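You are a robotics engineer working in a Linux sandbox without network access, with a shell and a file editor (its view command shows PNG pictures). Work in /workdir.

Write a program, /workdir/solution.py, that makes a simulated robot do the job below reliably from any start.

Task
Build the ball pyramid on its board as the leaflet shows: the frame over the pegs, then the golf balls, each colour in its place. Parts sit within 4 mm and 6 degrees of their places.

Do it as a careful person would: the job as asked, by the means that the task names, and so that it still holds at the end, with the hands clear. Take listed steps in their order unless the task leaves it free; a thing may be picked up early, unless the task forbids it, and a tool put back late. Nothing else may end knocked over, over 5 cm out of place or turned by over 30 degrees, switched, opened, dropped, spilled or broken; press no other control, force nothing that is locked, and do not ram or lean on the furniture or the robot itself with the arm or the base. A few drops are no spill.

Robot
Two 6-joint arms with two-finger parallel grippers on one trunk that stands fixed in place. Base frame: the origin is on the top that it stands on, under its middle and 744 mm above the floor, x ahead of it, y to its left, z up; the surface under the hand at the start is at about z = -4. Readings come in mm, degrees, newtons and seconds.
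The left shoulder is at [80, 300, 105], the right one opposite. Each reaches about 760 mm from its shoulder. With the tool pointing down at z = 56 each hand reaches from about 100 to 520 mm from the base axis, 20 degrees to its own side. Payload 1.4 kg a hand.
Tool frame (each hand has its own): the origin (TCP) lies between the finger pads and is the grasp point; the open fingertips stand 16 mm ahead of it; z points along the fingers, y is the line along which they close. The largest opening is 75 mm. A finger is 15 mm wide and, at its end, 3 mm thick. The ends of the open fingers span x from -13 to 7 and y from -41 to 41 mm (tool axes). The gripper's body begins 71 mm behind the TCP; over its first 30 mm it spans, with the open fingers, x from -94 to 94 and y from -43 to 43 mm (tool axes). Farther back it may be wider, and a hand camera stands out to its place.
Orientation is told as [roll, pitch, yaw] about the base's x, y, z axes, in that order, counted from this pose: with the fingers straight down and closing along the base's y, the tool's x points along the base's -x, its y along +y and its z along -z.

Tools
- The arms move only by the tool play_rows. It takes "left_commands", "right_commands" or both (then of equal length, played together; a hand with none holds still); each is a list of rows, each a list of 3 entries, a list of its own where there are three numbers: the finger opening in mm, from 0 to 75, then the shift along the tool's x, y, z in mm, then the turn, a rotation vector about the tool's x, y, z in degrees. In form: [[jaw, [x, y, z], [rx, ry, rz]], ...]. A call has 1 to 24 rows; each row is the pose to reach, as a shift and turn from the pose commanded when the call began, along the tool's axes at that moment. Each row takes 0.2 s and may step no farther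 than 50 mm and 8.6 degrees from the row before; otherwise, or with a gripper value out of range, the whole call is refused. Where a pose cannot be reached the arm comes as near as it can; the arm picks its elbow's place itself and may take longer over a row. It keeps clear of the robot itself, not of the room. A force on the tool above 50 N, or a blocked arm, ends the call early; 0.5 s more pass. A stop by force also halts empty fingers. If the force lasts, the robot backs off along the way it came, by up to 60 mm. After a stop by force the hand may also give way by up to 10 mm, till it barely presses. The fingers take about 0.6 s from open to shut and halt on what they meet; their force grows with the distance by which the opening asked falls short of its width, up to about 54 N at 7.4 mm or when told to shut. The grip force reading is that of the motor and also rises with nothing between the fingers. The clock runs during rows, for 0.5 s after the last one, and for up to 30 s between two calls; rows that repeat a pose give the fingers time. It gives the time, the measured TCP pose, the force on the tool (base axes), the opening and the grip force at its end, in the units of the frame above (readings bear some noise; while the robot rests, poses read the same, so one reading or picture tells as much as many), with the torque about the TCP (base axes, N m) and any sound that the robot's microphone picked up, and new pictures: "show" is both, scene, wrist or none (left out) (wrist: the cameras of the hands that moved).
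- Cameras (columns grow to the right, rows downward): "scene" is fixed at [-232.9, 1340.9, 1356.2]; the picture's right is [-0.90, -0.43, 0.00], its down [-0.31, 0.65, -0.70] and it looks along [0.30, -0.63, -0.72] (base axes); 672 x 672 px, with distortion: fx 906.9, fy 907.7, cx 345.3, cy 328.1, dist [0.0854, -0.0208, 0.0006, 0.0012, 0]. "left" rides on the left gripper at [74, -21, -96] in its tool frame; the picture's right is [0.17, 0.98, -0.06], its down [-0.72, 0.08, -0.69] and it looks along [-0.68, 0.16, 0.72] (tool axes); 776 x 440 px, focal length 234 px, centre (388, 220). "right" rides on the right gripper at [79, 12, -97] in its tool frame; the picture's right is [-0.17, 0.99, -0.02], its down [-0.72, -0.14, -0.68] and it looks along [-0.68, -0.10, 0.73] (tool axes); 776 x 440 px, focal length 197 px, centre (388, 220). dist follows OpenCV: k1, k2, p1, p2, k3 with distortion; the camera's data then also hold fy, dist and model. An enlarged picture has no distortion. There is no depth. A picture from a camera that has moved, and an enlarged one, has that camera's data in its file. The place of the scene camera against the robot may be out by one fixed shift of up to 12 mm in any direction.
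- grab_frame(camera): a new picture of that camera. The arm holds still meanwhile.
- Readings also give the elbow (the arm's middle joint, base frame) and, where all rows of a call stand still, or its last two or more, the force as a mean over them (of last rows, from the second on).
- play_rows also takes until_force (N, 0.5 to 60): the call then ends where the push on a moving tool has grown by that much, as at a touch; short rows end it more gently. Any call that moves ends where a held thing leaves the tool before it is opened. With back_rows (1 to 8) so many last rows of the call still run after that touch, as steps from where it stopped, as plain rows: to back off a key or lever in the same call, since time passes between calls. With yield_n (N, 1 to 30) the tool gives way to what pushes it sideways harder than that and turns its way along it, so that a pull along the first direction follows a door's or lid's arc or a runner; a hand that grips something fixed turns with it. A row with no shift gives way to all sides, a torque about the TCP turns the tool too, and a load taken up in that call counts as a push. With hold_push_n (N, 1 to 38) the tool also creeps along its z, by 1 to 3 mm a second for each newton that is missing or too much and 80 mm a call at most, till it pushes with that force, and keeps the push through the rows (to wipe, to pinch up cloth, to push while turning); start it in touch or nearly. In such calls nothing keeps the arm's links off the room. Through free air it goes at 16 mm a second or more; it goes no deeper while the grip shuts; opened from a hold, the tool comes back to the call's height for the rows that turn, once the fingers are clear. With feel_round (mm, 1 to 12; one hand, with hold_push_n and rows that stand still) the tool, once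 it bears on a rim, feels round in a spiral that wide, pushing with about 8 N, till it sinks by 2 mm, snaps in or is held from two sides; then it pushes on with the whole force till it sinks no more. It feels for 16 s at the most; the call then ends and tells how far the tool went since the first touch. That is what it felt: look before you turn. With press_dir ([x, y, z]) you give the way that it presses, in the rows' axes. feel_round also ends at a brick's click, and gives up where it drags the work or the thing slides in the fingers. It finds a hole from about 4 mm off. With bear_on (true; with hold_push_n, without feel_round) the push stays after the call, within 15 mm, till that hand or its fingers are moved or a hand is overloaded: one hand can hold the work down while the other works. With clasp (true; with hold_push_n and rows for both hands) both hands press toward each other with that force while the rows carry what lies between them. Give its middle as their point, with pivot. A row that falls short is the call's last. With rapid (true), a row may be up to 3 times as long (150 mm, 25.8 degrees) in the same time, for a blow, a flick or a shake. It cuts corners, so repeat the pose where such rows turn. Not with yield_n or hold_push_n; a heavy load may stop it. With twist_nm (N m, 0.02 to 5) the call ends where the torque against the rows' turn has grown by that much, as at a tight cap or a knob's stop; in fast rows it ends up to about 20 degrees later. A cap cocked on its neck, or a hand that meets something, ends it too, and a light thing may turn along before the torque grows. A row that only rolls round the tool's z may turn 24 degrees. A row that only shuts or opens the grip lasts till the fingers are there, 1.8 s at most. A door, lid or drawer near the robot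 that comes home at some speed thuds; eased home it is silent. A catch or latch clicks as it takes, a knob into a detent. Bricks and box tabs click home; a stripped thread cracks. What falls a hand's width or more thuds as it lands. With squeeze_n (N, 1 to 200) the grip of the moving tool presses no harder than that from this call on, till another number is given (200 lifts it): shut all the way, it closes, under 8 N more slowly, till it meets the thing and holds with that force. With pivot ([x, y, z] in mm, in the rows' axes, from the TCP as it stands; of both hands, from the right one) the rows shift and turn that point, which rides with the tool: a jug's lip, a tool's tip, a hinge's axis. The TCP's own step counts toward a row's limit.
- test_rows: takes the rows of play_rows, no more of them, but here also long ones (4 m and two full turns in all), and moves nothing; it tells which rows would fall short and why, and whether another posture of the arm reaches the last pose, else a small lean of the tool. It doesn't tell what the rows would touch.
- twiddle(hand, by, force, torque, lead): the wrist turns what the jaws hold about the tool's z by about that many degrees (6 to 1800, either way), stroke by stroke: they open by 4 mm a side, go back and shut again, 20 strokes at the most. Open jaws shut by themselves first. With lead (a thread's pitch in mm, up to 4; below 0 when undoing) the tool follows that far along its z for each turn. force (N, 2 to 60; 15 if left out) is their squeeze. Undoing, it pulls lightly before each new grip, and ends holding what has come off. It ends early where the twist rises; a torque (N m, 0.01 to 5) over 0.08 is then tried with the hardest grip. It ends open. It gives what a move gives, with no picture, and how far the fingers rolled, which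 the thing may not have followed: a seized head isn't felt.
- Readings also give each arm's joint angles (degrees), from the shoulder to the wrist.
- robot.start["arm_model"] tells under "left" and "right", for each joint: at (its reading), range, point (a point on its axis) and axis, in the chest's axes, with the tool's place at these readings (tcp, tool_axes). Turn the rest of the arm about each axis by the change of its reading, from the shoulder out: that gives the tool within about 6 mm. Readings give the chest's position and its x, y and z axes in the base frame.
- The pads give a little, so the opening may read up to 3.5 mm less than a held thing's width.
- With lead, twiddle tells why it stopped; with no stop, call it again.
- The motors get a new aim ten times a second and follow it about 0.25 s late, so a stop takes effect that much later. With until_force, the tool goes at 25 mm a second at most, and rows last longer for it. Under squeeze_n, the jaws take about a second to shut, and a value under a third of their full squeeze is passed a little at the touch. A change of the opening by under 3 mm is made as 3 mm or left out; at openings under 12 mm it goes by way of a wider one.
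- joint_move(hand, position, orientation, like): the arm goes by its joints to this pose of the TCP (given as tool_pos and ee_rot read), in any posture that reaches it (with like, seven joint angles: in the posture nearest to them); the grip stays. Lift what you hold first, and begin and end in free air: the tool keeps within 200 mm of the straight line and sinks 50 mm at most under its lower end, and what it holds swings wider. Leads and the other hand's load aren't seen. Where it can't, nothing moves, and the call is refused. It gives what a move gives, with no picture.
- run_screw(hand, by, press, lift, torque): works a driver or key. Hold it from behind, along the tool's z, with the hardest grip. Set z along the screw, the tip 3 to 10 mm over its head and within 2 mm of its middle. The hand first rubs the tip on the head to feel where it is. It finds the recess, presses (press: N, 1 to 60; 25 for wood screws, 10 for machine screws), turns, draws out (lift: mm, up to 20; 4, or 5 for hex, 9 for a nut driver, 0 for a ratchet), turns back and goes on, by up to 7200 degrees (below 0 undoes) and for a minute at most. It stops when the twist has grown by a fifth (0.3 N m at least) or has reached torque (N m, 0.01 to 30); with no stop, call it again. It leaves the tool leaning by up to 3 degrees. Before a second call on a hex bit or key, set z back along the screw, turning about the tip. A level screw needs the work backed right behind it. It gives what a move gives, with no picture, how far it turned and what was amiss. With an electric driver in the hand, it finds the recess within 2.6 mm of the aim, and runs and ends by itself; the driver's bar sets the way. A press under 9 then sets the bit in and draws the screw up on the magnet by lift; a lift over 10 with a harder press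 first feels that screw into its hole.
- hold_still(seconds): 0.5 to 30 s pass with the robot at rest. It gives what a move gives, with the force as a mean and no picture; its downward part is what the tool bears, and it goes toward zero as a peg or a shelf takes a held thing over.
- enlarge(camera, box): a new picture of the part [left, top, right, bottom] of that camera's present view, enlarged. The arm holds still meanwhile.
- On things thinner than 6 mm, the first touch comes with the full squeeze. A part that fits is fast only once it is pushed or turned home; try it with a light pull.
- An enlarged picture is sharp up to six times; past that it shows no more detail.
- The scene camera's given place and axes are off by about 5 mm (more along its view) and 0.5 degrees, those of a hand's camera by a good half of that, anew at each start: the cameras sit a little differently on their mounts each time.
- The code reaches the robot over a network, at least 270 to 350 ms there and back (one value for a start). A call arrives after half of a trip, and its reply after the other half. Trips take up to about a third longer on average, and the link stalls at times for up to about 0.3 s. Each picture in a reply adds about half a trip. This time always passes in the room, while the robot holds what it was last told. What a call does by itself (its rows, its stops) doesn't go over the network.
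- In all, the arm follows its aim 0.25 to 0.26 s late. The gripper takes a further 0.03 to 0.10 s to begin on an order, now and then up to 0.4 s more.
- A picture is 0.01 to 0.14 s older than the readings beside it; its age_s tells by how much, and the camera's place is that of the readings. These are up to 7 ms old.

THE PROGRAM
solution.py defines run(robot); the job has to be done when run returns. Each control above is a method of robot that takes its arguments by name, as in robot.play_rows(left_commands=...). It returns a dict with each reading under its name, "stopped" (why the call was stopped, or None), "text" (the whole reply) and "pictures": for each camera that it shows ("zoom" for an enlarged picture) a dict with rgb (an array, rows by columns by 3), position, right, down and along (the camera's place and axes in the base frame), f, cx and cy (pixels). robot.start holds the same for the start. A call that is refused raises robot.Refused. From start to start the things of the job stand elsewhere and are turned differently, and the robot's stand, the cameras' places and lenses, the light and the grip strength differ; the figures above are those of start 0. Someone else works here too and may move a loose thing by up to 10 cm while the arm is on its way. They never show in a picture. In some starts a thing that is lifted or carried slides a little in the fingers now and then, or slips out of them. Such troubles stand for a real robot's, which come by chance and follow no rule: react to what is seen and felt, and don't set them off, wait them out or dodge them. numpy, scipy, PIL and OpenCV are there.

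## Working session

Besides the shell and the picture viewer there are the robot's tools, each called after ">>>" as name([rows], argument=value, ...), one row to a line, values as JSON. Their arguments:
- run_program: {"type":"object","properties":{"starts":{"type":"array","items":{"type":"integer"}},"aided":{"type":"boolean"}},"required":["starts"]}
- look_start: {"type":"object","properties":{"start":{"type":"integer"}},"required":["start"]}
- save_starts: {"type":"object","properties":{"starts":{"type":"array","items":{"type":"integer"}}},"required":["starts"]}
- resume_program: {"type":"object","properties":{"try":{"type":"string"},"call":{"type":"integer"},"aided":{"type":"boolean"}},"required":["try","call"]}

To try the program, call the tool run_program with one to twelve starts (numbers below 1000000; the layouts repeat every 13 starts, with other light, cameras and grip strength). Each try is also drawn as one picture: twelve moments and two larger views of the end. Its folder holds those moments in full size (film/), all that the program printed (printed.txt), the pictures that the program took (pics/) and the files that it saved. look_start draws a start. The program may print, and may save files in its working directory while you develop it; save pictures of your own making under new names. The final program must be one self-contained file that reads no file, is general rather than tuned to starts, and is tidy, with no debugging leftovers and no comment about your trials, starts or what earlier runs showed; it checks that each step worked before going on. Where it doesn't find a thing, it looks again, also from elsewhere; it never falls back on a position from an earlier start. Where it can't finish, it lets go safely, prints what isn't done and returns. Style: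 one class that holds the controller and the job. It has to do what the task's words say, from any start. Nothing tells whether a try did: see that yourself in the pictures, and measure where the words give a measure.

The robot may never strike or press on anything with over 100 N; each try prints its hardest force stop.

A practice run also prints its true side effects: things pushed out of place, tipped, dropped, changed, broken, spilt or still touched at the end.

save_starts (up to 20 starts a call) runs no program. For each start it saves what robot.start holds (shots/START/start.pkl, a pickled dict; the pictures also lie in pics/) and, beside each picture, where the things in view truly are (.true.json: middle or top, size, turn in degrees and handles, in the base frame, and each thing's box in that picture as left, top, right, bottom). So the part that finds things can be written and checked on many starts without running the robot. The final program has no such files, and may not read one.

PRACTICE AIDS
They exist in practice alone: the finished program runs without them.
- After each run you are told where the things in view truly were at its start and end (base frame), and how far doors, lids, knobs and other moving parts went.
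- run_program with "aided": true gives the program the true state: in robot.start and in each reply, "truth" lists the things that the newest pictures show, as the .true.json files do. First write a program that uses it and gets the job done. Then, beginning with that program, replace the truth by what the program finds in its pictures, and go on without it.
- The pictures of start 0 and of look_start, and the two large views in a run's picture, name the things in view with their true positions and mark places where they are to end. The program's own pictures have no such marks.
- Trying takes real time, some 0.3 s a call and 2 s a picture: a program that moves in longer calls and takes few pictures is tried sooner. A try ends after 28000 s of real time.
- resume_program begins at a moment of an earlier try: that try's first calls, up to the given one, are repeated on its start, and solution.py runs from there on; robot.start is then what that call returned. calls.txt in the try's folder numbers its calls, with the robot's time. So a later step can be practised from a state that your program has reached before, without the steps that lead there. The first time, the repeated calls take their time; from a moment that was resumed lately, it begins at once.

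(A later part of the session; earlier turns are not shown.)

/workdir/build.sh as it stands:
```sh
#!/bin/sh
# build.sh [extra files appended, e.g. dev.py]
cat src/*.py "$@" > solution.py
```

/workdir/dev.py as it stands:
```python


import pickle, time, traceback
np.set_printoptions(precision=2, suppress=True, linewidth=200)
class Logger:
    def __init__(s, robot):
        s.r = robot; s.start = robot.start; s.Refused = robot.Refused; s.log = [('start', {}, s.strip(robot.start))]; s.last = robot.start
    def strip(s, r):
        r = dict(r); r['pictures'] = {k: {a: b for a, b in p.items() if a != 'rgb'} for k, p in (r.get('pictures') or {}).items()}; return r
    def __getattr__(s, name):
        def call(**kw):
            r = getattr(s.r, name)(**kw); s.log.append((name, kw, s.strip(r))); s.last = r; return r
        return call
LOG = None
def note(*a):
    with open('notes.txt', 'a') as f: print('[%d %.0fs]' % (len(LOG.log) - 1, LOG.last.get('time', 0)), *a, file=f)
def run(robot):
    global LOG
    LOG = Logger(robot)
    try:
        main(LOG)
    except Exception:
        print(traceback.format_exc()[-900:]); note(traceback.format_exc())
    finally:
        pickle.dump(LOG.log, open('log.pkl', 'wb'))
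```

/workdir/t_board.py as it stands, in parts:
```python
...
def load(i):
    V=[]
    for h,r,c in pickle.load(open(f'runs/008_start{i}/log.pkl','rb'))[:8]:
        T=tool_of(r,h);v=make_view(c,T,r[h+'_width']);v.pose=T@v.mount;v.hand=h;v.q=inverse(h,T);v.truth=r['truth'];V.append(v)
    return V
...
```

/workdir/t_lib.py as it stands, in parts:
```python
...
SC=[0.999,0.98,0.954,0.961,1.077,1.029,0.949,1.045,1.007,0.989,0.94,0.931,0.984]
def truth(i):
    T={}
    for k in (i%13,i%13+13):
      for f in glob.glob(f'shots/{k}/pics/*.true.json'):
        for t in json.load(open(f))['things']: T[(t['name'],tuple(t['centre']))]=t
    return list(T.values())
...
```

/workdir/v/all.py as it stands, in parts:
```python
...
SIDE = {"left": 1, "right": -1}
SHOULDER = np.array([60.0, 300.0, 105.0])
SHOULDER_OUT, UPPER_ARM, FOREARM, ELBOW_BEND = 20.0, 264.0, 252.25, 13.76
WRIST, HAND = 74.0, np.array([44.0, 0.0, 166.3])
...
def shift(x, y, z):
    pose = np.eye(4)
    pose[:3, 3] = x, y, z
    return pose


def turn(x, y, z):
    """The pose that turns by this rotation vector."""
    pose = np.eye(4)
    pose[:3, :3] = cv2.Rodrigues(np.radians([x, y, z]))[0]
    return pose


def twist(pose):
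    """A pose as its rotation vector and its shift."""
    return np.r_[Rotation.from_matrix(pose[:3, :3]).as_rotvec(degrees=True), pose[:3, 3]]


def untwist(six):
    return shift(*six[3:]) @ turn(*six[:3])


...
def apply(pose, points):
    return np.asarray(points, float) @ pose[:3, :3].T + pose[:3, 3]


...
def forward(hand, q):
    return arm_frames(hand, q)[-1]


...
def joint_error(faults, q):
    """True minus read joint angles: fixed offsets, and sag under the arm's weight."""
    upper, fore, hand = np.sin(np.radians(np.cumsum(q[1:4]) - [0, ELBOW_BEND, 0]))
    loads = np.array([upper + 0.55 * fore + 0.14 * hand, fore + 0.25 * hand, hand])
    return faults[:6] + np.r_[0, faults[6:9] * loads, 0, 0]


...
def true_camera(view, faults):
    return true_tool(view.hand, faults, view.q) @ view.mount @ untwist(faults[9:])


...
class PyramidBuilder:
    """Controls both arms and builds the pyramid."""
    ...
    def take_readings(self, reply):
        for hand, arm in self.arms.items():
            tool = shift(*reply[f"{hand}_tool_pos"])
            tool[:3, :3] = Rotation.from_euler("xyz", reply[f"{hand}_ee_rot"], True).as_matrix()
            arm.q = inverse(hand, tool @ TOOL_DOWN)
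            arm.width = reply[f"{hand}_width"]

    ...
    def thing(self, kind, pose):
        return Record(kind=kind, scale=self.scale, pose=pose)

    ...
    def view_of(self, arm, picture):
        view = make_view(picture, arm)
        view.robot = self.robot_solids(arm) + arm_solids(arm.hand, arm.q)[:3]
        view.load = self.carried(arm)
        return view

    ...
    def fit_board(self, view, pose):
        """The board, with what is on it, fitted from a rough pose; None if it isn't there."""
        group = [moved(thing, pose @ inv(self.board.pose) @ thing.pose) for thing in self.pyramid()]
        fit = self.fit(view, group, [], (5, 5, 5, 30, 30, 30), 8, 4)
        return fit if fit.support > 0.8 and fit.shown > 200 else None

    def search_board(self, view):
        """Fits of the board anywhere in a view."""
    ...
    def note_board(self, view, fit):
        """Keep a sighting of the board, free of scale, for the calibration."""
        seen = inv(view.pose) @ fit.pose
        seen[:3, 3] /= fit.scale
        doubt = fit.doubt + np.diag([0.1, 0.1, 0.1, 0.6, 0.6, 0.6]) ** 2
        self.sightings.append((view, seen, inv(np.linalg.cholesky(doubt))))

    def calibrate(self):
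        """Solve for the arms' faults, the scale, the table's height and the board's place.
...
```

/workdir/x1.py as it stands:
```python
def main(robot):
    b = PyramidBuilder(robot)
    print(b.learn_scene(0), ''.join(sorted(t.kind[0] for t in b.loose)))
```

>>> run_program(starts=[13,14,16,17,18,7,8,9], aided=true)

```text
start 13: the program ran to its end; ended at 148 s after 48 calls; force stops 0; side effects: none; picture: runs/009_start13/film.png
truly, at the start (base frame, mm): pyramid board middle [297.0, 189.0, 16.0], turned 169.0 degrees; dark rail middle [469.0, 142.0, 4.0], turned -84.0 degrees; light rail middle [345.0, 0.0, 4.0], turned 1.0 degrees; dark rail middle [311.0, -52.0, 4.0], turned 170.0 degrees; light rail middle [292.0, 371.0, 4.0], turned 160.0 degrees; orange golf ball middle [566.0, 547.0, 17.0], turned -34.0 degrees; white golf ball middle [179.0, -296.0, 17.0], turned -164.0 degrees; orange golf ball middle [494.0, 323.0, 17.0], turned 51.0 degrees; white golf ball middle [250.0, -288.0, 17.0], turned -90.0 degrees; white golf ball middle [368.0, 518.0, 22.0], turned 167.0 degrees; white golf ball middle [260.0, -199.0, 22.0], turned -177.0 degrees; orange golf ball middle [227.0, 660.0, 17.0], turned 69.0 degrees; white golf ball middle [268.0, -124.0, 22.0], turned -33.0 degrees; orange golf ball middle [520.0, -112.0, 17.0], turned 112.0 degrees; yellow golf ball middle [500.0, 639.0, 17.0], turned -20.0 degrees; yellow golf ball middle [133.0, -62.0, 17.0], turned 30.0 degrees
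truly, at the end (base frame, mm): pyramid board middle [297.0, 189.0, 16.0], turned 169.0 degrees; dark rail middle [469.0, 142.0, 4.0], turned -84.0 degrees; light rail middle [345.0, 0.0, 4.0], turned 1.0 degrees; dark rail middle [311.0, -52.0, 4.0], turned 170.0 degrees; light rail middle [292.0, 371.0, 4.0], turned 160.0 degrees; orange golf ball middle [566.0, 547.0, 17.0], turned -34.0 degrees; white golf ball middle [179.0, -296.0, 17.0], turned -164.0 degrees; orange golf ball middle [494.0, 323.0, 17.0], turned 51.0 degrees; white golf ball middle [250.0, -288.0, 17.0], turned -90.0 degrees; white golf ball middle [368.0, 518.0, 22.0], turned 167.0 degrees; white golf ball middle [260.0, -199.0, 22.0], turned -177.0 degrees; orange golf ball middle [227.0, 660.0, 17.0], turned 69.0 degrees; white golf ball middle [268.0, -124.0, 22.0], turned -33.0 degrees; orange golf ball middle [520.0, -112.0, 17.0], turned 112.0 degrees; yellow golf ball middle [500.0, 639.0, 17.0], turned -20.0 degrees; yellow golf ball middle [133.0, -62.0, 17.0], turned 30.0 degrees
True ddlloooopwwwwyyyy

start 14: the program ran to its end; ended at 151 s after 48 calls; force stops 0; side effects: none; picture: runs/009_start14/film.png
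truly, at the start (base frame, mm): pyramid board middle [345.0, -126.0, 16.0], turned -85.0 degrees; dark rail middle [109.0, -126.0, 4.0], turned -88.0 degrees; light rail middle [452.0, -319.0, 4.0], turned 173.0 degrees; dark rail middle [286.0, 88.0, 4.0], turned 6.0 degrees; light rail middle [285.0, 37.0, 4.0], turned 179.0 degrees; orange golf ball middle [264.0, 328.0, 17.0], turned -173.0 degrees; white golf ball middle [113.0, -443.0, 17.0], turned -76.0 degrees; orange golf ball middle [378.0, 178.0, 22.0], turned -173.0 degrees; white golf ball middle [269.0, -610.0, 17.0], turned -178.0 degrees; white golf ball middle [103.0, 15.0, 17.0], turned -145.0 degrees; white golf ball middle [633.0, -381.0, 17.0], turned -92.0 degrees; orange golf ball middle [398.0, 390.0, 17.0], turned -25.0 degrees; white golf ball middle [487.0, -559.0, 17.0], turned 0.0 degrees; orange golf ball middle [514.0, -232.0, 17.0], turned 90.0 degrees; yellow golf ball middle [71.0, 161.0, 17.0], turned 84.0 degrees; yellow golf ball middle [322.0, -280.0, 17.0], turned -84.0 degrees
truly, at the end (base frame, mm): pyramid board middle [345.0, -126.0, 16.0], turned -85.0 degrees; dark rail middle [109.0, -126.0, 4.0], turned -88.0 degrees; light rail middle [452.0, -319.0, 4.0], turned 173.0 degrees; dark rail middle [286.0, 88.0, 4.0], turned 6.0 degrees; light rail middle [285.0, 37.0, 4.0], turned 179.0 degrees; orange golf ball middle [264.0, 328.0, 17.0], turned -173.0 degrees; white golf ball middle [113.0, -443.0, 17.0], turned -76.0 degrees; orange golf ball middle [378.0, 178.0, 22.0], turned -173.0 degrees; white golf ball middle [269.0, -610.0, 17.0], turned -178.0 degrees; white golf ball middle [103.0, 15.0, 17.0], turned -145.0 degrees; white golf ball middle [633.0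, -381.0, 17.0], turned -92.0 degrees; orange golf ball middle [398.0, 390.0, 17.0], turned -25.0 degrees; white golf ball middle [487.0, -559.0, 17.0], turned 0.0 degrees; orange golf ball middle [514.0, -232.0, 17.0], turned 90.0 degrees; yellow golf ball middle [71.0, 161.0, 17.0], turned 84.0 degrees; yellow golf ball middle [322.0, -280.0, 17.0], turned -84.0 degrees
True ddlloooopwwwwyyyy

start 16: the program ran to its end; ended at 145 s after 47 calls; force stops 0; side effects: none; picture: runs/009_start16/film.png
truly, at the start (base frame, mm): pyramid board middle [280.0, 253.0, 13.0], turned -97.0 degrees; dark rail middle [342.0, 13.0, 1.0], turned -19.0 degrees; light rail middle [232.0, 106.0, 1.0], turned -9.0 degrees; dark rail middle [426.0, 447.0, 1.0], turned -12.0 degrees; light rail middle [390.0, 398.0, 1.0], turned -23.0 degrees; orange golf ball middle [276.0, 726.0, 14.0], turned -1.0 degrees; white golf ball middle [519.0, -100.0, 14.0], turned 137.0 degrees; orange golf ball middle [355.0, 695.0, 14.0], turned -81.0 degrees; white golf ball middle [367.0, -254.0, 14.0], turned 127.0 degrees; white golf ball middle [653.0, 490.0, 14.0], turned -67.0 degrees; white golf ball middle [433.0, 147.0, 14.0], turned 5.0 degrees; orange golf ball middle [555.0, 651.0, 14.0], turned 0.0 degrees; white golf ball middle [465.0, 46.0, 14.0], turned 3.0 degrees; orange golf ball middle [60.0, 79.0, 14.0], turned -107.0 degrees; yellow golf ball middle [520.0, 376.0, 14.0], turned 153.0 degrees; yellow golf ball middle [283.0, -269.0, 14.0], turned 16.0 degrees
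truly, at the end (base frame, mm): pyramid board middle [280.0, 253.0, 13.0], turned -97.0 degrees; dark rail middle [342.0, 13.0, 1.0], turned -19.0 degrees; light rail middle [232.0, 106.0, 1.0], turned -9.0 degrees; dark rail middle [426.0, 447.0, 1.0], turned -12.0 degrees; light rail middle [390.0, 398.0, 1.0], turned -23.0 degrees; orange golf ball middle [276.0, 726.0, 14.0], turned -1.0 degrees; white golf ball middle [519.0, -100.0, 14.0], turned 137.0 degrees; orange golf ball middle [355.0, 695.0, 14.0], turned -81.0 degrees; white golf ball middle [653.0, 490.0, 14.0], turned -67.0 degrees; white golf ball middle [433.0, 147.0, 14.0], turned 5.0 degrees; orange golf ball middle [555.0, 651.0, 14.0], turned 0.0 degrees; white golf ball middle [465.0, 46.0, 14.0], turned 3.0 degrees; orange golf ball middle [60.0, 79.0, 14.0], turned -107.0 degrees; yellow golf ball middle [520.0, 376.0, 14.0], turned 153.0 degrees; yellow golf ball middle [104.0, 520.0, 14.0], turned -55.0 degrees; yellow golf ball middle [305.0, -150.0, 18.0], turned -155.0 degrees
True ddllooopwwwwwyyyy

start 17: the program ran to its end; ended at 138 s after 48 calls; force stops 0; side effects: none; picture: runs/009_start17/film.png
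truly, at the start (base frame, mm): pyramid board middle [294.0, -269.0, 18.0], turned -90.0 degrees; dark rail middle [300.0, -109.0, 5.0], turned -9.0 degrees; light rail middle [408.0, -55.0, 5.0], turned -174.0 degrees; dark rail middle [337.0, -428.0, 5.0], turned 10.0 degrees; light rail middle [356.0, -498.0, 5.0], turned -6.0 degrees; orange golf ball middle [71.0, -142.0, 19.0], turned -130.0 degrees; white golf ball middle [500.0, -498.0, 19.0], turned 127.0 degrees; orange golf ball middle [486.0, -153.0, 19.0], turned -110.0 degrees; white golf ball middle [542.0, -684.0, 19.0], turned -79.0 degrees; white golf ball middle [145.0, 104.0, 19.0], turned -41.0 degrees; white golf ball middle [110.0, -632.0, 19.0], turned -91.0 degrees; orange golf ball middle [559.0, 82.0, 19.0], turned 14.0 degrees; white golf ball middle [477.0, -362.0, 19.0], turned 101.0 degrees; orange golf ball middle [600.0, -579.0, 19.0], turned 131.0 degrees; yellow golf ball middle [213.0, 187.0, 19.0], turned 173.0 degrees; yellow golf ball middle [36.0, -571.0, 19.0], turned -12.0 degrees
truly, at the end (base frame, mm): pyramid board middle [294.0, -269.0, 18.0], turned -90.0 degrees; dark rail middle [300.0, -109.0, 5.0], turned -9.0 degrees; light rail middle [408.0, -55.0, 5.0], turned -174.0 degrees; dark rail middle [337.0, -428.0, 5.0], turned 10.0 degrees; light rail middle [356.0, -498.0, 5.0], turned -6.0 degrees; white golf ball middle [500.0, -498.0, 19.0], turned 127.0 degrees; orange golf ball middle [486.0, -153.0, 19.0], turned -110.0 degrees; white golf ball middle [542.0, -684.0, 19.0], turned -79.0 degrees; white golf ball middle [145.0, 104.0, 19.0], turned -41.0 degrees; white golf ball middle [110.0, -632.0, 19.0], turned -91.0 degrees; orange golf ball middle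 [559.0, 82.0, 19.0], turned 14.0 degrees; white golf ball middle [477.0, -362.0, 19.0], turned 101.0 degrees; orange golf ball middle [600.0, -579.0, 19.0], turned 131.0 degrees; yellow golf ball middle [213.0, 187.0, 19.0], turned 173.0 degrees; yellow golf ball middle [36.0, -571.0, 19.0], turned -12.0 degrees; yellow golf ball middle [296.0, 204.0, 19.0], turned -157.0 degrees
True ddlloooopwwwwwyyyy

start 18: the program ran to its end; ended at 157 s after 49 calls; force stops 0; side effects: none; picture: runs/009_start18/film.png
truly, at the start (base frame, mm): pyramid board middle [257.0, 302.0, 17.0], turned -101.0 degrees; dark rail middle [306.0, 450.0, 4.0], turned -14.0 degrees; light rail middle [300.0, 106.0, 4.0], turned -25.0 degrees; dark rail middle [330.0, 495.0, 4.0], turned -11.0 degrees; light rail middle [253.0, 47.0, 4.0], turned -5.0 degrees; orange golf ball middle [453.0, 712.0, 18.0], turned -127.0 degrees; white golf ball middle [508.0, -65.0, 18.0], turned 8.0 degrees; orange golf ball middle [322.0, 735.0, 18.0], turned 9.0 degrees; white golf ball middle [395.0, -173.0, 18.0], turned 6.0 degrees; white golf ball middle [90.0, 499.0, 18.0], turned 51.0 degrees; white golf ball middle [245.0, -177.0, 18.0], turned -177.0 degrees; orange golf ball middle [529.0, 517.0, 18.0], turned 104.0 degrees; white golf ball middle [95.0, 16.0, 18.0], turned -169.0 degrees; orange golf ball middle [454.0, 283.0, 18.0], turned -34.0 degrees; yellow golf ball middle [242.0, 587.0, 23.0], turned -133.0 degrees; yellow golf ball middle [50.0, -95.0, 18.0], turned 41.0 degrees
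truly, at the end (base frame, mm): pyramid board middle [257.0, 302.0, 17.0], turned -101.0 degrees; dark rail middle [306.0, 450.0, 4.0], turned -14.0 degrees; light rail middle [300.0, 106.0, 4.0], turned -25.0 degrees; dark rail middle [330.0, 495.0, 4.0], turned -11.0 degrees; light rail middle [253.0, 47.0, 4.0], turned -5.0 degrees; orange golf ball middle [453.0, 712.0, 18.0], turned -127.0 degrees; white golf ball middle [508.0, -65.0, 18.0], turned 8.0 degrees; orange golf ball middle [322.0, 735.0, 18.0], turned 9.0 degrees; white golf ball middle [395.0, -173.0, 18.0], turned 6.0 degrees; white golf ball middle [90.0, 499.0, 18.0], turned 51.0 degrees; white golf ball middle [245.0, -177.0, 18.0], turned -177.0 degrees; orange golf ball middle [529.0, 517.0, 18.0], turned 104.0 degrees; white golf ball middle [95.0, 16.0, 18.0], turned -169.0 degrees; orange golf ball middle [454.0, 283.0, 18.0], turned -34.0 degrees; yellow golf ball middle [242.0, 587.0, 23.0], turned -133.0 degrees; yellow golf ball middle [50.0, -95.0, 18.0], turned 41.0 degrees
True dlloooopwwwwyyy

start 7: the program ran to its end; ended at 150 s after 48 calls; force stops 0; side effects: none; picture: runs/009_start7/film.png
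truly, at the start (base frame, mm): pyramid board middle [255.0, 229.0, 16.0], turned -88.0 degrees; dark rail middle [343.0, 383.0, 3.0], turned -13.0 degrees; light rail middle [270.0, 82.0, 3.0], turned -3.0 degrees; dark rail middle [285.0, 445.0, 3.0], turned -3.0 degrees; light rail middle [260.0, 11.0, 3.0], turned -4.0 degrees; orange golf ball middle [116.0, 429.0, 17.0], turned -5.0 degrees; white golf ball middle [323.0, -300.0, 17.0], turned 134.0 degrees; orange golf ball middle [380.0, 697.0, 17.0], turned 152.0 degrees; white golf ball middle [555.0, -56.0, 17.0], turned -167.0 degrees; white golf ball middle [116.0, 651.0, 17.0], turned -24.0 degrees; white golf ball middle [246.0, -90.0, 22.0], turned -95.0 degrees; orange golf ball middle [207.0, 678.0, 17.0], turned 12.0 degrees; white golf ball middle [99.0, 3.0, 17.0], turned 27.0 degrees; orange golf ball middle [468.0, 13.0, 17.0], turned -38.0 degrees; yellow golf ball middle [573.0, 572.0, 17.0], turned -163.0 degrees; yellow golf ball middle [65.0, -105.0, 17.0], turned 155.0 degrees
truly, at the end (base frame, mm): pyramid board middle [255.0, 229.0, 16.0], turned -88.0 degrees; dark rail middle [343.0, 383.0, 3.0], turned -13.0 degrees; light rail middle [270.0, 82.0, 3.0], turned -3.0 degrees; dark rail middle [285.0, 445.0, 3.0], turned -3.0 degrees; light rail middle [260.0, 11.0, 3.0], turned -4.0 degrees; orange golf ball middle [116.0, 429.0, 17.0], turned -5.0 degrees; white golf ball middle [323.0, -300.0, 17.0], turned 134.0 degrees; orange golf ball middle [380.0, 697.0, 17.0], turned 152.0 degrees; white golf ball middle [555.0, -56.0, 17.0], turned -167.0 degrees; white golf ball middle [116.0, 651.0, 17.0], turned -24.0 degrees; white golf ball middle [246.0, -90.0, 22.0], turned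 -95.0 degrees; orange golf ball middle [207.0, 678.0, 17.0], turned 12.0 degrees; white golf ball middle [99.0, 3.0, 17.0], turned 27.0 degrees; orange golf ball middle [468.0, 13.0, 17.0], turned -38.0 degrees; yellow golf ball middle [573.0, 572.0, 17.0], turned -163.0 degrees; yellow golf ball middle [65.0, -105.0, 17.0], turned 155.0 degrees
True dlloooopwwwwyyyy

start 8: the program ran to its end; ended at 149 s after 48 calls; force stops 0; side effects: none; picture: runs/009_start8/film.png
truly, at the start (base frame, mm): pyramid board middle [282.0, -275.0, 11.0], turned -99.0 degrees; dark rail middle [295.0, -101.0, -2.0], turned -16.0 degrees; light rail middle [184.0, -430.0, -2.0], turned 171.0 degrees; dark rail middle [129.0, 135.0, -2.0], turned 75.0 degrees; light rail middle [314.0, -489.0, -2.0], turned -4.0 degrees; orange golf ball middle [411.0, 162.0, 12.0], turned -8.0 degrees; white golf ball middle [321.0, -569.0, 17.0], turned -171.0 degrees; orange golf ball middle [43.0, -105.0, 12.0], turned 175.0 degrees; white golf ball middle [292.0, -741.0, 12.0], turned 9.0 degrees; white golf ball middle [313.0, 174.0, 12.0], turned 155.0 degrees; white golf ball middle [137.0, -508.0, 12.0], turned 172.0 degrees; orange golf ball middle [306.0, -37.0, 12.0], turned -42.0 degrees; white golf ball middle [518.0, -671.0, 12.0], turned -147.0 degrees; orange golf ball middle [448.0, -320.0, 12.0], turned 11.0 degrees; yellow golf ball middle [477.0, -83.0, 12.0], turned 109.0 degrees; yellow golf ball middle [35.0, -505.0, 12.0], turned -157.0 degrees
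truly, at the end (base frame, mm): pyramid board middle [282.0, -275.0, 11.0], turned -99.0 degrees; dark rail middle [295.0, -101.0, -2.0], turned -16.0 degrees; light rail middle [184.0, -430.0, -2.0], turned 171.0 degrees; dark rail middle [129.0, 135.0, -2.0], turned 75.0 degrees; light rail middle [314.0, -489.0, -2.0], turned -4.0 degrees; orange golf ball middle [411.0, 162.0, 12.0], turned -8.0 degrees; white golf ball middle [321.0, -569.0, 17.0], turned -171.0 degrees; orange golf ball middle [43.0, -105.0, 12.0], turned 175.0 degrees; white golf ball middle [292.0, -741.0, 12.0], turned 9.0 degrees; white golf ball middle [313.0, 174.0, 12.0], turned 155.0 degrees; white golf ball middle [137.0, -508.0, 12.0], turned 172.0 degrees; orange golf ball middle [306.0, -37.0, 12.0], turned -42.0 degrees; white golf ball middle [518.0, -671.0, 12.0], turned -147.0 degrees; orange golf ball middle [448.0, -320.0, 12.0], turned 11.0 degrees; yellow golf ball middle [477.0, -83.0, 12.0], turned 109.0 degrees; yellow golf ball middle [35.0, -505.0, 12.0], turned -157.0 degrees
True ddlloooopwwwwwyyyy

start 9: the program ran to its end; ended at 144 s after 47 calls; force stops 0; side effects: none; picture: runs/009_start9/film.png
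truly, at the start (base frame, mm): pyramid board middle [236.0, -200.0, 17.0], turned -88.0 degrees; dark rail middle [233.0, -56.0, 4.0], turned -6.0 degrees; light rail middle [248.0, -373.0, 4.0], turned 4.0 degrees; dark rail middle [227.0, -2.0, 4.0], turned -9.0 degrees; light rail middle [290.0, -417.0, 4.0], turned 2.0 degrees; orange golf ball middle [68.0, 138.0, 17.0], turned 50.0 degrees; white golf ball middle [425.0, -266.0, 17.0], turned 153.0 degrees; orange golf ball middle [241.0, 298.0, 17.0], turned -104.0 degrees; white golf ball middle [549.0, -447.0, 17.0], turned -1.0 degrees; white golf ball middle [-1.0, -185.0, 17.0], turned 55.0 degrees; white golf ball middle [100.0, -533.0, 17.0], turned -91.0 degrees; orange golf ball middle [528.0, 142.0, 17.0], turned -125.0 degrees; white golf ball middle [431.0, -399.0, 17.0], turned -80.0 degrees; orange golf ball middle [339.0, -649.0, 17.0], turned -62.0 degrees; yellow golf ball middle [391.0, -4.0, 17.0], turned -51.0 degrees; yellow golf ball middle [209.0, -669.0, 17.0], turned 20.0 degrees
truly, at the end (base frame, mm): pyramid board middle [236.0, -200.0, 17.0], turned -88.0 degrees; dark rail middle [233.0, -56.0, 4.0], turned -6.0 degrees; light rail middle [248.0, -373.0, 4.0], turned 4.0 degrees; dark rail middle [227.0, -2.0, 4.0], turned -9.0 degrees; light rail middle [290.0, -417.0, 4.0], turned 2.0 degrees; orange golf ball middle [68.0, 138.0, 17.0], turned 50.0 degrees; orange golf ball middle [241.0, 298.0, 17.0], turned -104.0 degrees; white golf ball middle [549.0, -447.0, 17.0], turned -1.0 degrees; white golf ball middle [-1.0, -185.0, 17.0], turned 55.0 degrees; white golf ball middle [100.0, -533.0, 17.0], turned -91.0 degrees; orange golf ball middle [528.0, 142.0, 17.0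], turned -125.0 degrees; white golf ball middle [431.0, -399.0, 17.0], turned -80.0 degrees; orange golf ball middle [339.0, -649.0, 17.0], turned -62.0 degrees; yellow golf ball middle [391.0, -4.0, 17.0], turned -51.0 degrees; yellow golf ball middle [209.0, -669.0, 17.0], turned 20.0 degrees; yellow golf ball middle [102.0, -19.0, 17.0], turned 82.0 degrees
True ddlloooopwwwwwyyy
```

```bash
cd /workdir
cat >> t_lib.py <<'E'
def load_log(d):
    L=pickle.load(open(d+'/log.pkl','rb'))
    return L
def with_pics(d,n,r):
    r=dict(r);r['pictures']={k:dict(p,rgb=cv2.imread(f'{d}/pics/{n:03d}_{k}.png')[:,:,::-1].copy()) for k,p in r['pictures'].items()};return r
def load_run(d,upto=9999):
    L=load_log(d);b=PyramidBuilder(Record(start=with_pics(d,0,L[0][2])));V=[]
    for n,(name,kw,r) in enumerate(L[:upto]):
        if n and r['pictures']:
            b.take_readings(r)
            for h,c in with_pics(d,n,r)['pictures'].items():
                v=b.view_of(b.arms[h],c);v.n=n;V.append(v)
    return b,V
E
cat > t_cal.py <<'E'
from t_lib import *
out={}
for i in (13,14,16,17,18,7,8,9):
    b,V=load_run(f'runs/009_start{i}');b.board=b.thing('board',np.eye(4))
    F=[(v,max(b.search_board(v),key=lambda f:f.support,default=None)) for v in V[:2]+V[4:6]];F=[x for x in F if x[1]]
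    b.board=max(F,key=lambda x:x[1].support)[1]
    for v,f in F:
        if norm(twist(inv(b.board.pose)@f.pose)/[15,15,15,80,80,80])<1: b.note_board(v,f)
    b.calibrate();S=[]
    for v in V[8:]:
        v.pose=true_camera(v,b.arms[v.hand].faults);f=b.fit_board(v,b.board.pose);S.append(f.support if f else 0)
        f=f or max(b.search_board(v),key=lambda f:f.support,default=None)
        if f: b.note_board(v,f);e=b.calibrate()
    tb=[t for t in truth(i) if 'board' in t['name']][0]
    print(i,np.array(S),e.round(1));print('   s %.3f %.3f'%(b.scale,SC[i%13]),'z %.1f'%b.table,tb['foot_top_z'][0],apply(b.board.pose,[0,-11*b.scale,0])[:2]-tb['centre'][:2],'%.1f'%(twist(b.board.pose)[2]-tb['yaw']))
    for a in b.arms.values(): print('   ',a.faults)
    out[i]=(b.scale,b.table,b.board.pose,{h:a.faults for h,a in b.arms.items()},[(Record(hand=v.hand,q=v.q,mount=v.mount,n=v.n),s,w) for v,s,w in b.sightings])
pickle.dump(out,open('v/cal9.pkl','wb'))
A=np.array([f for o in out.values() for f in o[3].values()]);print(A.mean(0),A.std(0),sep='\n')
E
python3 t_cal.py
```

```text
[ WARN:0@0.431] global loadsave.cpp:275 findDecoder imread_('runs/009_start13/pics/004_left.png'): can't open/read file: check file path/integrity
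Traceback (most recent call last):
  File "/workdir/t_cal.py", line 4, in <module>
    b,V=load_run(f'runs/009_start{i}');b.board=b.thing('board',np.eye(4))
        ~~~~~~~~^^^^^^^^^^^^^^^^^^^^^^
  File "/workdir/t_lib.py", line 47, in load_run
    for h,c in with_pics(d,n,r)['pictures'].items():
               ~~~~~~~~~^^^^^^^
  File "/workdir/t_lib.py", line 41, in with_pics
    r=dict(r);r['pictures']={k:dict(p,rgb=cv2.imread(f'{d}/pics/{n:03d}_{k}.png')[:,:,::-1].copy()) for k,p in r['pictures'].items()};return r
                                          ~~~~~~~~~~~~~~~~~~~~~~~~~~~~~~~~~~~~~~~^^^^^^^^^^
TypeError: 'NoneType' object is not subscriptable
```

```bash
cd /workdir && ls runs/009_start13 runs/009_start13/pics; ls -la runs/006_start4/ ; df -h . | tail -1
```

```text
runs/009_start13:
calls.txt
film
film.png
log.pkl
pics
printed.txt
solution.py

runs/009_start13/pics:
000_left.json
000_left.png
000_right.json
000_right.png
000_scene.json
000_scene.png
005_left.json
005_left.png
008_left.json
008_left.png
011_left.json
011_left.png
013_left.json
013_left.png
019_right.json
019_right.png
021_right.json
021_right.png
024_right.json
024_right.png
026_right.json
026_right.png
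029_right.json
029_right.png
032_right.json
032_right.png
034_right.json
034_right.png
037_right.json
037_right.png
042_right.json
042_right.png
044_right.json
044_right.png
049_left.json
049_left.png
052_left.json
052_left.png
056_left.json
056_left.png
058_left.json
058_left.png
062_left.json
062_left.png
065_left.json
065_left.png
total 60696
drwxr-xr-x  4 agent agent     4096 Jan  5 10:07 .
drwxr-xr-x 28 agent agent     4096 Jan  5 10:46 ..
-rw-r--r--  1 agent agent     1157 Jan  1  1970 calls.txt
drwxr-xr-x  2 agent agent     4096 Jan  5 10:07 film
-rw-r--r--  1 agent agent  1272441 Jan  1  1970 film.png
-rw-r--r--  1 agent agent 60840224 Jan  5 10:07 log.pkl
drwxr-xr-x  2 agent agent     4096 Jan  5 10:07 pics
-rw-r--r--  1 agent agent     6237 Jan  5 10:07 printed.txt
-rw-r--r--  1 agent agent     5775 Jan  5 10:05 solution.py
/dev/vda        252G  2.0G   80G   3% /
```

```bash
cd /workdir && python3 - <<'E'
s=open('t_lib.py').read()
s=s.replace('''    L=pickle.load(open(d+'/log.pkl','rb'))
    return L''','''    L=pickle.load(open(d+'/log.pkl','rb'));P={k:sorted(glob.glob(f'{d}/pics/*_{k}.png'),key=lambda f:int(f.split('/')[-1].split('_')[0])) for k in ('left','right','scene','zoom')}
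    for _,_,r in L:
        for k,p in r['pictures'].items(): p['file']=P[k].pop(0) if P[k] else None
    return L''').replace("cv2.imread(f'{d}/pics/{n:03d}_{k}.png')","cv2.imread(p['file'])")
open('t_lib.py','w').write(s)
import pickle
L=pickle.load(open('runs/009_start13/log.pkl','rb'));print(len(L),[n for n,l in enumerate(L) if l[2]['pictures']])
print(set(x for l in L[1:] for x in l[2]['text'].split('\n') if not x.startswith(('left','right','chest','time'))))
E
python3 t_cal.py
```

```text
49 [0, 4, 6, 8, 10, 14, 16, 18, 20, 22, 24, 26, 28, 31, 33, 36, 38, 41, 43, 46, 48]
set()
13 [0.   0.91 0.99 0.99 0.85 0.97 1.   0.99 1.   0.92 0.9  1.  ] [1.3 1.  1.6 2.  3.  2.4 2.8 1.8 1.3 1.4 1.2 0.8 1.4 1.  0.7 1.5]
   s 1.009 0.999 z -6.0 -4.0 [-2.62 -1.42] 0.4
    [ 0.08  0.01  0.42 -0.32 -0.19  0.45 -0.13  0.31  0.5   0.05 -0.39 -0.26 -1.23 -2.43 -0.01]
    [ 1.09  0.18 -0.   -0.87 -3.29  4.74  0.27  0.47  0.44 -0.15  0.26  0.14 -0.24  3.53  2.25]
14 [0.84 0.84 0.98 0.96 0.99 1.   1.   0.83 0.   1.   1.   0.99] [1.8 1.3 1.3 1.6 0.9 1.6 0.7 0.6 1.  0.9 0.8 1.5 1.5 1.8 1.1 2.2]
   s 0.981 0.980 z -4.4 -4.0 [1.98 1.81] 0.3
    [ 0.52 -0.44 -0.08  0.18  0.2   3.65  0.75  0.87 -0.21 -0.17 -0.14 -0.24  0.9   0.28 -7.68]
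    [-0.02 -0.2   0.12 -1.08  1.4   3.25  0.33  0.3   0.6  -0.03 -0.11  0.04 -5.53  3.29 -3.94]
16 [0.99 1.   0.99 0.98 0.88 0.98 0.   0.99 1.   0.99 1.   1.  ] [2.1 0.9 1.3 1.6 2.3 2.  1.8 2.1 1.4 1.3 1.8 2.  1.4 2.3 1.4 1.8]
   s 0.962 0.961 z -5.2 -7.0 [-18.72   7.2 ] 3.0
    [ 2.5   0.01  0.63  4.31 -0.46 -1.    0.09  0.08  0.61 -0.43 -0.04  0.01 -0.26  2.73  0.8 ]
    [ 2.64  0.01 -0.09 -2.24  0.35 -1.41  0.39  0.25 -0.17 -0.13 -0.11 -0.03 -0.34  1.78 -2.71]
17 [0.99 0.99 1.   1.   1.   0.99 0.   0.99 1.   0.83 1.   1.  ] [1.7 2.  1.  1.  1.  0.3 0.7 0.9 1.5 0.3 1.  1.3 0.7 1.6 1.6 1.2]
   s 1.080 1.077 z -3.9 -4.0 [ 4.05 -2.1 ] -0.4
    [ 0.15  0.39 -0.83 -0.87 -1.07 -1.07  0.31  0.52  0.36  0.    0.22  0.19  0.44 -0.32 -4.98]
    [ 0.48 -0.23  0.68 -1.59 -2.03  0.38  0.08  0.04  0.18 -0.03  0.02  0.01  0.09  2.05 -0.94]
18 [0.87 0.93 0.98 0.94 0.98 0.84 0.99 0.   1.   0.99 0.99 0.99] [2.7 0.8 1.1 1.5 0.8 3.1 0.9 0.6 1.4 1.  0.8 0.3 1.  0.9]
   s 1.031 1.029 z -2.8 -4.0 [ 4.24 -4.1 ] -1.8
    [-1.54 -0.73  0.33 -1.94  1.14  4.29  0.67  0.4   0.26 -0.17  0.06 -0.12  0.86  2.54  2.28]
    [-0.75  0.42 -0.12  2.79 -2.31  0.34  0.15  0.19  0.01 -0.16  0.23  0.07  2.99  4.44 -3.19]
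7 [1.   1.   1.   1.   0.99 0.96 0.99 1.   0.83 1.   0.99 0.99] [1.7 1.  0.9 1.1 1.  2.1 0.9 1.2 1.1 1.  1.5 1.2 0.8 1.2 1.5]
   s 1.050 1.045 z -4.9 -5.0 [-18.86   1.33] 1.0
    [ 0.76  0.02  0.72  3.83 -0.44  1.55  0.18  0.4   0.58  0.15  0.45  0.38 -1.27  0.83 -2.51]
    [ 1.04  1.08 -0.93  3.74 -2.21  1.46 -0.02  0.56  0.34 -0.31  0.02 -0.05  1.1   0.27 -3.29]
8 [1.   0.88 0.99 0.83 1.   0.99 0.   0.93 0.99 1.   1.   1.  ] [2.  2.3 1.5 0.9 1.  2.1 0.4 1.4 0.9 0.4 1.9 1.4 1.5 1.8 1.9 1. ]
   s 1.010 1.007 z -8.2 -10.0 [-8.03 -0.24] 0.8
    [ 1.16 -0.82  1.3   1.91 -2.14  1.29  0.71  0.36 -0.03 -0.46 -0.    0.03 -1.49 -0.71 -3.74]
    [ 0.76 -0.89  0.49  0.69 -1.81 -2.18  0.61  0.66  0.61  0.14 -0.01  0.    0.41  2.93 -5.68]
9 [0.99 0.96 1.   0.97 0.98 0.89 0.   0.99 1.   0.89 0.87 0.94] [1.5 2.4 1.3 1.5 0.6 1.  1.9 0.9 1.  1.5 0.9 1.6 1.1 1.3 2.1 1.4]
   s 0.995 0.989 z -3.8 -4.0 [-6.05 -4.29] -1.9
    [-1.61  0.27 -0.54 -2.34 -0.44 -3.77  0.24  0.68  0.09 -0.29 -0.35 -0.2  -0.37 -0.34  3.39]
    [-1.54 -0.09  0.22  1.73 -0.92 -0.84 -0.02  0.21  0.76  0.12  0.18  0.24 -1.51  3.22 -3.64]
[ 0.36 -0.06  0.14  0.5  -0.89  0.7   0.29  0.39  0.31 -0.12  0.02  0.01 -0.34  1.5  -2.1 ]
[1.23 0.49 0.57 2.2  1.29 2.34 0.27 0.22 0.29 0.18 0.21 0.17 1.75 1.84 3.02]
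```

```bash
cd /workdir && cat > t_cal2.py <<'E'
from t_lib import *
C=pickle.load(open('v/cal9.pkl','rb'))
SP=dict(dq=[1.5,1.5,1.5,3,3,3],sag=[.5]*3,cr=[.3]*3,ct=[3]*3,base=[12]*3,brot=[1]*2,link=[5]*5,gain=[.5]*6,bl=[.2]*6,f=[1],sag2=[.5,.5])
def fk(h,q,l):
    return shift(*SHOULDER*[1,SIDE[h],1])@turn(0,0,q[0])@shift(20+l[0],0,0)@turn(0,q[1],0)@shift(0,0,UPPER_ARM+l[1])@turn(0,q[2]-ELBOW_BEND,0)@shift(0,0,FOREARM+l[2])@turn(0,q[3]+ELBOW_BEND,0)@shift(0,l[4],WRIST+l[3])@turn(-q[4],0,0)@turn(0,0,-q[5])@shift(*HAND)
def solve(i,h,use):
    s=SC[i%13];tb=[t for t in truth(i) if 'board' in t['name']][0]
    B=shift(*tb['centre'][:2],tb['foot_top_z'][0]+20*s)@turn(0,0,tb['yaw'])@shift(0,11*s,0)
    L=load_log(f'runs/009_start{i}');b=PyramidBuilder.__new__(PyramidBuilder);b.arms={h:Record()};Q=[]
    for l in L: b.take_readings(l[2]);Q.append(b.arms[h].q)
    S=[x for x in C[i][4] if x[0].hand==h]
    def unpack(x):
        P={k:np.zeros(len(v)) for k,v in SP.items()};n=5
        for k in use: P[k]=x[n:n+len(SP[k])]*SP[k];n+=len(SP[k])
        return P
    def tool(P,q,d):
        a=np.radians(q[1]+q[2]+q[3])
        qq=q+joint_error(np.r_[P['dq'],P['sag']],q)+P['gain']*(q-[0,25,75,80,0,0])/100+P['bl']*d+np.r_[0,0,0,0,P['sag2'][0]*np.sin(np.radians(q[4]))*np.cos(a),P['sag2'][1]*np.sin(a)*np.sin(np.radians(q[5]))]
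        o=shift(*SHOULDER*[1,SIDE[h],1])
        return shift(*P['base'])@o@turn(*P['brot'],0)@inv(o)@fk(h,qq,P['link'])
    def res(x,raw=False):
        P=unpack(x);E=[];BB=B@untwist([0,0,.3*x[0],*(.4*x[1:4])])
        for v,seen,w in S:
            cam=tool(P,v.q,np.sign(v.q-Q[v.n-2]))@v.mount@untwist(np.r_[P['cr'],P['ct']])
            e=twist(inv(BB)@cam@shift(*(s*(1+.003*x[4])*np.array([1,1,1+P['f'][0]/100])-1)*seen[:3,3])@seen);E.append(e if raw else w@e)
        return np.array(E) if raw else np.r_[np.ravel(E),x]
    r=least_squares(res,np.zeros(5+sum(len(SP[k]) for k in use)),ftol=1e-3);P=unpack(r.x)
    q0=Q[0];return 2*r.cost,res(r.x,True),P,(tool(P,q0,0)-forward(h,q0))[:3,3]
if __name__=='__main__':
  for extra in sys.argv[1:]:
    use=['dq','sag','cr','ct']+[e for e in extra.split(',') if e in SP];R=[solve(i,h,use) for i in C for h in SIDE]
    print(extra,np.array([r[0] for r in R]).round(),'sum %.0f'%sum(r[0] for r in R),np.vstack([r[1] for r in R]).std(0))
    if 'v' in extra.split(','):
        for r in R: print('  ',*[r[2][k].round(1) for k in use if k not in('cr',)],r[3].round(1))
E
python3 t_cal2.py x link gain base,v
```

```text
x [  77.  256.  129.   79. 1051.  160.  105.   61.   89.  129.  714.  109.  192.  265.  143.  251.] sum 3811 [0.35 0.35 0.22 1.4  1.22 1.32]
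link [ 60. 204. 119.  52. 650. 139.  87.  39.  79. 113. 475.  73. 188. 164. 129. 174.] sum 2746 [0.3  0.31 0.21 1.28 0.9  0.99]
gain [ 63. 177. 110.  74. 828. 127.  92.  57.  83.  98. 627.  88. 170. 193. 116. 229.] sum 3132 [0.33 0.34 0.24 1.18 1.03 1.18]
base,v [ 62. 193. 124.  70. 152. 147.  99.  37.  68.  92.  78.  59. 160.  77. 129.  81.] sum 1627 [0.31 0.33 0.21 0.78 0.7  0.88]
   [-0.  -0.2  0.3  0.4 -0.3  0.2] [-0.1 -0.1  0.2] [-1.1 -1.3 -0.5] [ 4.   1.1 -3.6] [ 1.3  0.1 -2.5]
   [ 0.7 -0.8  1.4 -0.9 -3.4  4.7] [0.6 0.  0.2] [0.1 5.6 1.5] [ 1.7  9.2 -1.2] [ 0.1 -0.1 -5.4]
   [ 0.2 -0.1  0.1 -0.2  0.2  3.7] [ 0.6  0.8 -0.2] [ 0.8 -0.2 -7.3] [-0.   1.3  3.9] [-2.8 -0.1 -2.8]
   [-0.3 -0.   0.  -0.7  1.4  3.2] [0.2 0.  0.4] [-5.7  3.6 -4.2] [-2.6 -0.5 -1.5] [ 0.4 -0.6 -3. ]
   [-0.3  0.1  0.2  5.3 -0.5 -1.2] [ 0.  -0.5  0.5] [0.1 3.1 0.9] [21.3  2.1 -7. ] [ 0.4  0.1 -1.1]
   [-0.3  0.3  0.3 -2.5  0.3 -1.4] [ 0.3  0.  -0.2] [-0.   1.9 -3. ] [-10.3   3.5   0.2] [-0.9  3.8 -6.5]
   [ 0.5 -0.3 -0.1 -0.9 -1.1 -1.1] [0.5 0.3 0.3] [ 0.7  0.2 -5.6] [-6.4 -2.1 -1.1] [-3.6 -1.3 -4. ]
   [ 0.8 -0.3  0.8 -1.3 -2.1  0.4] [ 0.1 -0.3  0.2] [ 0.1  2.7 -1.1] [-3.2  1.4 -2.5] [-2.3 -2.8 -2. ]
   [ 0.2 -0.6  0.6 -1.6  1.2  4.3] [ 0.4 -0.2  0.1] [1.1 3.3 2.5] [-3.8 -2.6 -3.4] [-5.9  0.5 -3.3]
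   [ 1.  -0.5  0.6  3.3 -2.4  0.3] [ 0.4 -0.  -0.4] [ 2.8  6.3 -5.9] [15.   2.9 -5.3] [-0.5  1.4 -3.4]
   [-0.  -0.   0.3  4.8 -0.5  1.4] [0.2 0.1 0.2] [-0.9  2.1 -3.7] [21.1  0.  -6.3] [-0.1 -2.4 -3.2]
   [-0.1 -0.1  0.3  3.9 -2.2  1.6] [0.4 0.3 0.2] [ 0.7  2.2 -4.9] [10.6  8.2 -4.2] [-7.2 -0.  -3.3]
   [ 0.4 -1.2  2.   1.9 -2.1  1.3] [ 0.8 -0.1 -0.1] [-1.3 -0.1 -5. ] [16.   1.7 -3.5] [ 0.3 -3.  -6. ]
   [-0.1 -1.   1.   0.7 -1.8 -2.2] [0.7 0.2 0.6] [ 0.3  3.2 -5.6] [ 8.1  3.5 -2.8] [-0.8  9.7 -3.8]
   [ 0.3 -0.4  0.2 -2.4 -0.4 -3.8] [0.5 0.5 0.1] [-0.3  0.5  3.2] [-9.  -4.5 -1.3] [-1.7 -1.4 -6.4]
   [ 0.2 -0.3  0.8  2.  -0.9 -0.7] [ 0.  -0.4  0.7] [-1.5  4.2 -4.1] [ 9.8  0.1 -3.2] [-0.  -0.9 -1.2]
```

```bash
cd /workdir && python3 - <<'E'
s=open('t_cal2.py').read()
s=s.replace("sag2=[.5,.5])","sag2=[.5,.5],al=[1],rad=[12,12,12],cr2=[2,2,2])")
s=s.replace("        return shift(*P['base'])@o@turn(*P['brot'],0)@inv(o)@fk(h,qq,P['link'])","""        T=fk(h,qq,P['link'])
        if P['al'][0]: T[:3,3]+=P['al'][0]*(fk(h,qq-np.r_[0,0,0,P['dq'][3:]],P['link'])-T)[:3,3]
        return shift(*P['base']+apply(turn(0,0,q[0]),P['rad']))@o@turn(*P['brot'],0)@inv(o)@T@turn(*P['cr2'])""")
open('t_cal2.py','w').write(s)
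E
(python3 t_cal2.py al rad base,al,v > v/o1.txt &  python3 t_cal2.py base,bl base,f base,gain base,brot base,sag2 base,cr2 base,link > v/o2.txt; wait); cat v/o1.txt v/o2.txt
```

```text
al [ 67. 252. 128.  79. 973. 157. 105.  58.  81. 129. 562. 105. 187. 236. 141. 212.] sum 3471 [0.34 0.35 0.22 1.41 1.16 1.19]
rad [ 61. 231. 116.  53. 842. 139.  86.  43.  81. 114. 537.  77. 192. 216. 131. 190.] sum 3109 [0.31 0.31 0.22 1.5  1.09 1.05]
base,al,v [ 56. 182. 123.  68. 152. 143.  99.  37.  64.  92.  77.  59. 146.  73. 126.  80.] sum 1576 [0.3  0.32 0.21 0.79 0.67 0.89]
   [ 0.1 -0.3  0.9 -0.  -0.3  0.1] [ 0.  -0.2  0.2] [-0.9 -1.4 -0.4] [ 3.8  1.7 -1.8] [-1.5] [ 1.1  0.1 -2.7]
   [ 0.7 -0.9  1.3 -0.8 -3.5  4.8] [0.7 0.1 0.3] [-0.7  5.6  1.1] [ 3.1  9.3 -1.4] [0.2] [ 0.7  2.5 -5.3]
   [ 0.1  0.   0.2 -0.3  0.2  3.7] [ 0.6  0.8 -0.2] [-0.3 -0.3 -7.4] [0.1 1.3 4.3] [0.4] [-2.9  0.8 -2.6]
   [-0.3 -0.1 -0.3 -0.5  1.3  3.2] [0.2 0.2 0.4] [-5.3  3.3 -4.1] [-2.6 -0.9 -2.1] [-0.3] [ 0.7 -0.8 -2.7]
   [-0.3  0.   0.1  5.4 -0.5 -1.2] [ 0.  -0.4  0.4] [0.1 3.1 0.9] [21.3  2.1 -7.3] [0.] [ 0.5  0.1 -1.2]
   [-0.3  0.6  0.7 -2.9  0.3 -1.4] [ 0.3 -0.3 -0.1] [ 0.2  1.8 -3. ] [-10.6   3.1   3.1] [0.1] [-1.5  3.  -5.4]
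   [ 0.5 -0.3 -0.1 -0.9 -1.1 -1.1] [0.5 0.3 0.3] [ 0.7  0.2 -5.6] [-6.4 -2.  -1.2] [-0.] [-3.6 -1.3 -4.1]
   [ 0.8 -0.3  0.8 -1.3 -2.1  0.4] [ 0.1 -0.3  0.2] [ 0.1  2.8 -1. ] [-3.2  1.3 -2.3] [0.] [-2.1 -2.7 -2.1]
   [ 0.2 -0.3  0.4 -1.7  1.3  4.3] [ 0.4 -0.2  0.1] [0.7 3.1 2.5] [-3.5 -2.3 -3.3] [0.2] [-5.2  0.8 -4.1]
   [ 1.  -0.5  0.5  3.3 -2.4  0.3] [ 0.4 -0.  -0.4] [ 2.8  6.3 -5.9] [15.1  2.8 -5.6] [0.] [-0.2  1.4 -3.6]
   [-0.   0.1  0.4  4.6 -0.5  1.4] [0.1 0.1 0.2] [-1.   2.3 -3.8] [21.4 -0.  -5.6] [-0.] [-0.4 -2.6 -3.4]
   [-0.1 -0.   0.3  3.8 -2.2  1.6] [0.4 0.2 0.2] [ 0.7  2.2 -4.9] [10.5  8.2 -3.8] [-0.] [-7.4 -0.1 -3.1]
   [ 0.4 -1.1  2.4  1.4 -2.   1.3] [ 0.8  0.1 -0.5] [-1.5  0.  -5. ] [17.9  1.  -0.5] [-0.4] [-0.4 -6.2 -5.2]
   [-0.1 -1.1  1.1  0.6 -1.9 -2.1] [0.7 0.3 0.6] [ 0.1  3.  -5.5] [ 8.   3.  -1.9] [0.2] [ 0.   9.  -3.6]
   [ 0.2 -0.1  0.6 -2.8 -0.4 -3.8] [0.4 0.3 0.1] [-0.1  0.5  3.2] [-9.2 -4.6  1.4] [0.2] [-2.8 -1.8 -5.4]
   [ 0.2 -0.4  0.6  2.1 -0.9 -0.7] [ 0.1 -0.2  0.6] [-1.5  4.  -4.1] [ 9.5 -0.2 -3.3] [0.1] [ 0.2 -1.  -0.9]
base,bl [ 36.  80. 111.  45. 104. 102.  53.  19.  48.  44.  58.  29.  90.  54.  87.  61.] sum 1019 [0.26 0.27 0.18 0.54 0.5  0.71]
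base,f [ 62. 188. 117.  69. 152. 143.  87.  37.  66.  92.  78.  58. 135.  77. 123.  81.] sum 1566 [0.31 0.33 0.21 0.81 0.7  0.76]
base,gain [ 53. 148.  99.  64. 129. 113.  81.  35.  59.  71.  75.  51. 148.  65. 103.  75.] sum 1368 [0.29 0.31 0.19 0.69 0.66 0.79]
base,brot [29. 72. 36. 49. 41. 63. 38. 33. 23. 67. 39. 47. 39. 63. 45. 37.] sum 720 [0.18 0.21 0.15 0.6  0.58 0.55]
base,sag2 [ 59. 186. 118.  69. 141. 124.  90.  35.  63.  87.  78.  54. 157.  77. 105.  80.] sum 1522 [0.3  0.33 0.21 0.77 0.67 0.84]
base,cr2 [ 60. 191. 122.  70. 151. 147.  98.  37.  66.  91.  73.  58. 157.  77. 125.  80.] sum 1603 [0.31 0.33 0.21 0.78 0.7  0.88]
base,link [ 43. 168. 115.  52. 122. 125.  84.  35.  64.  87.  54.  51. 148.  70. 114.  71.] sum 1403 [0.29 0.31 0.21 0.7  0.62 0.92]
```

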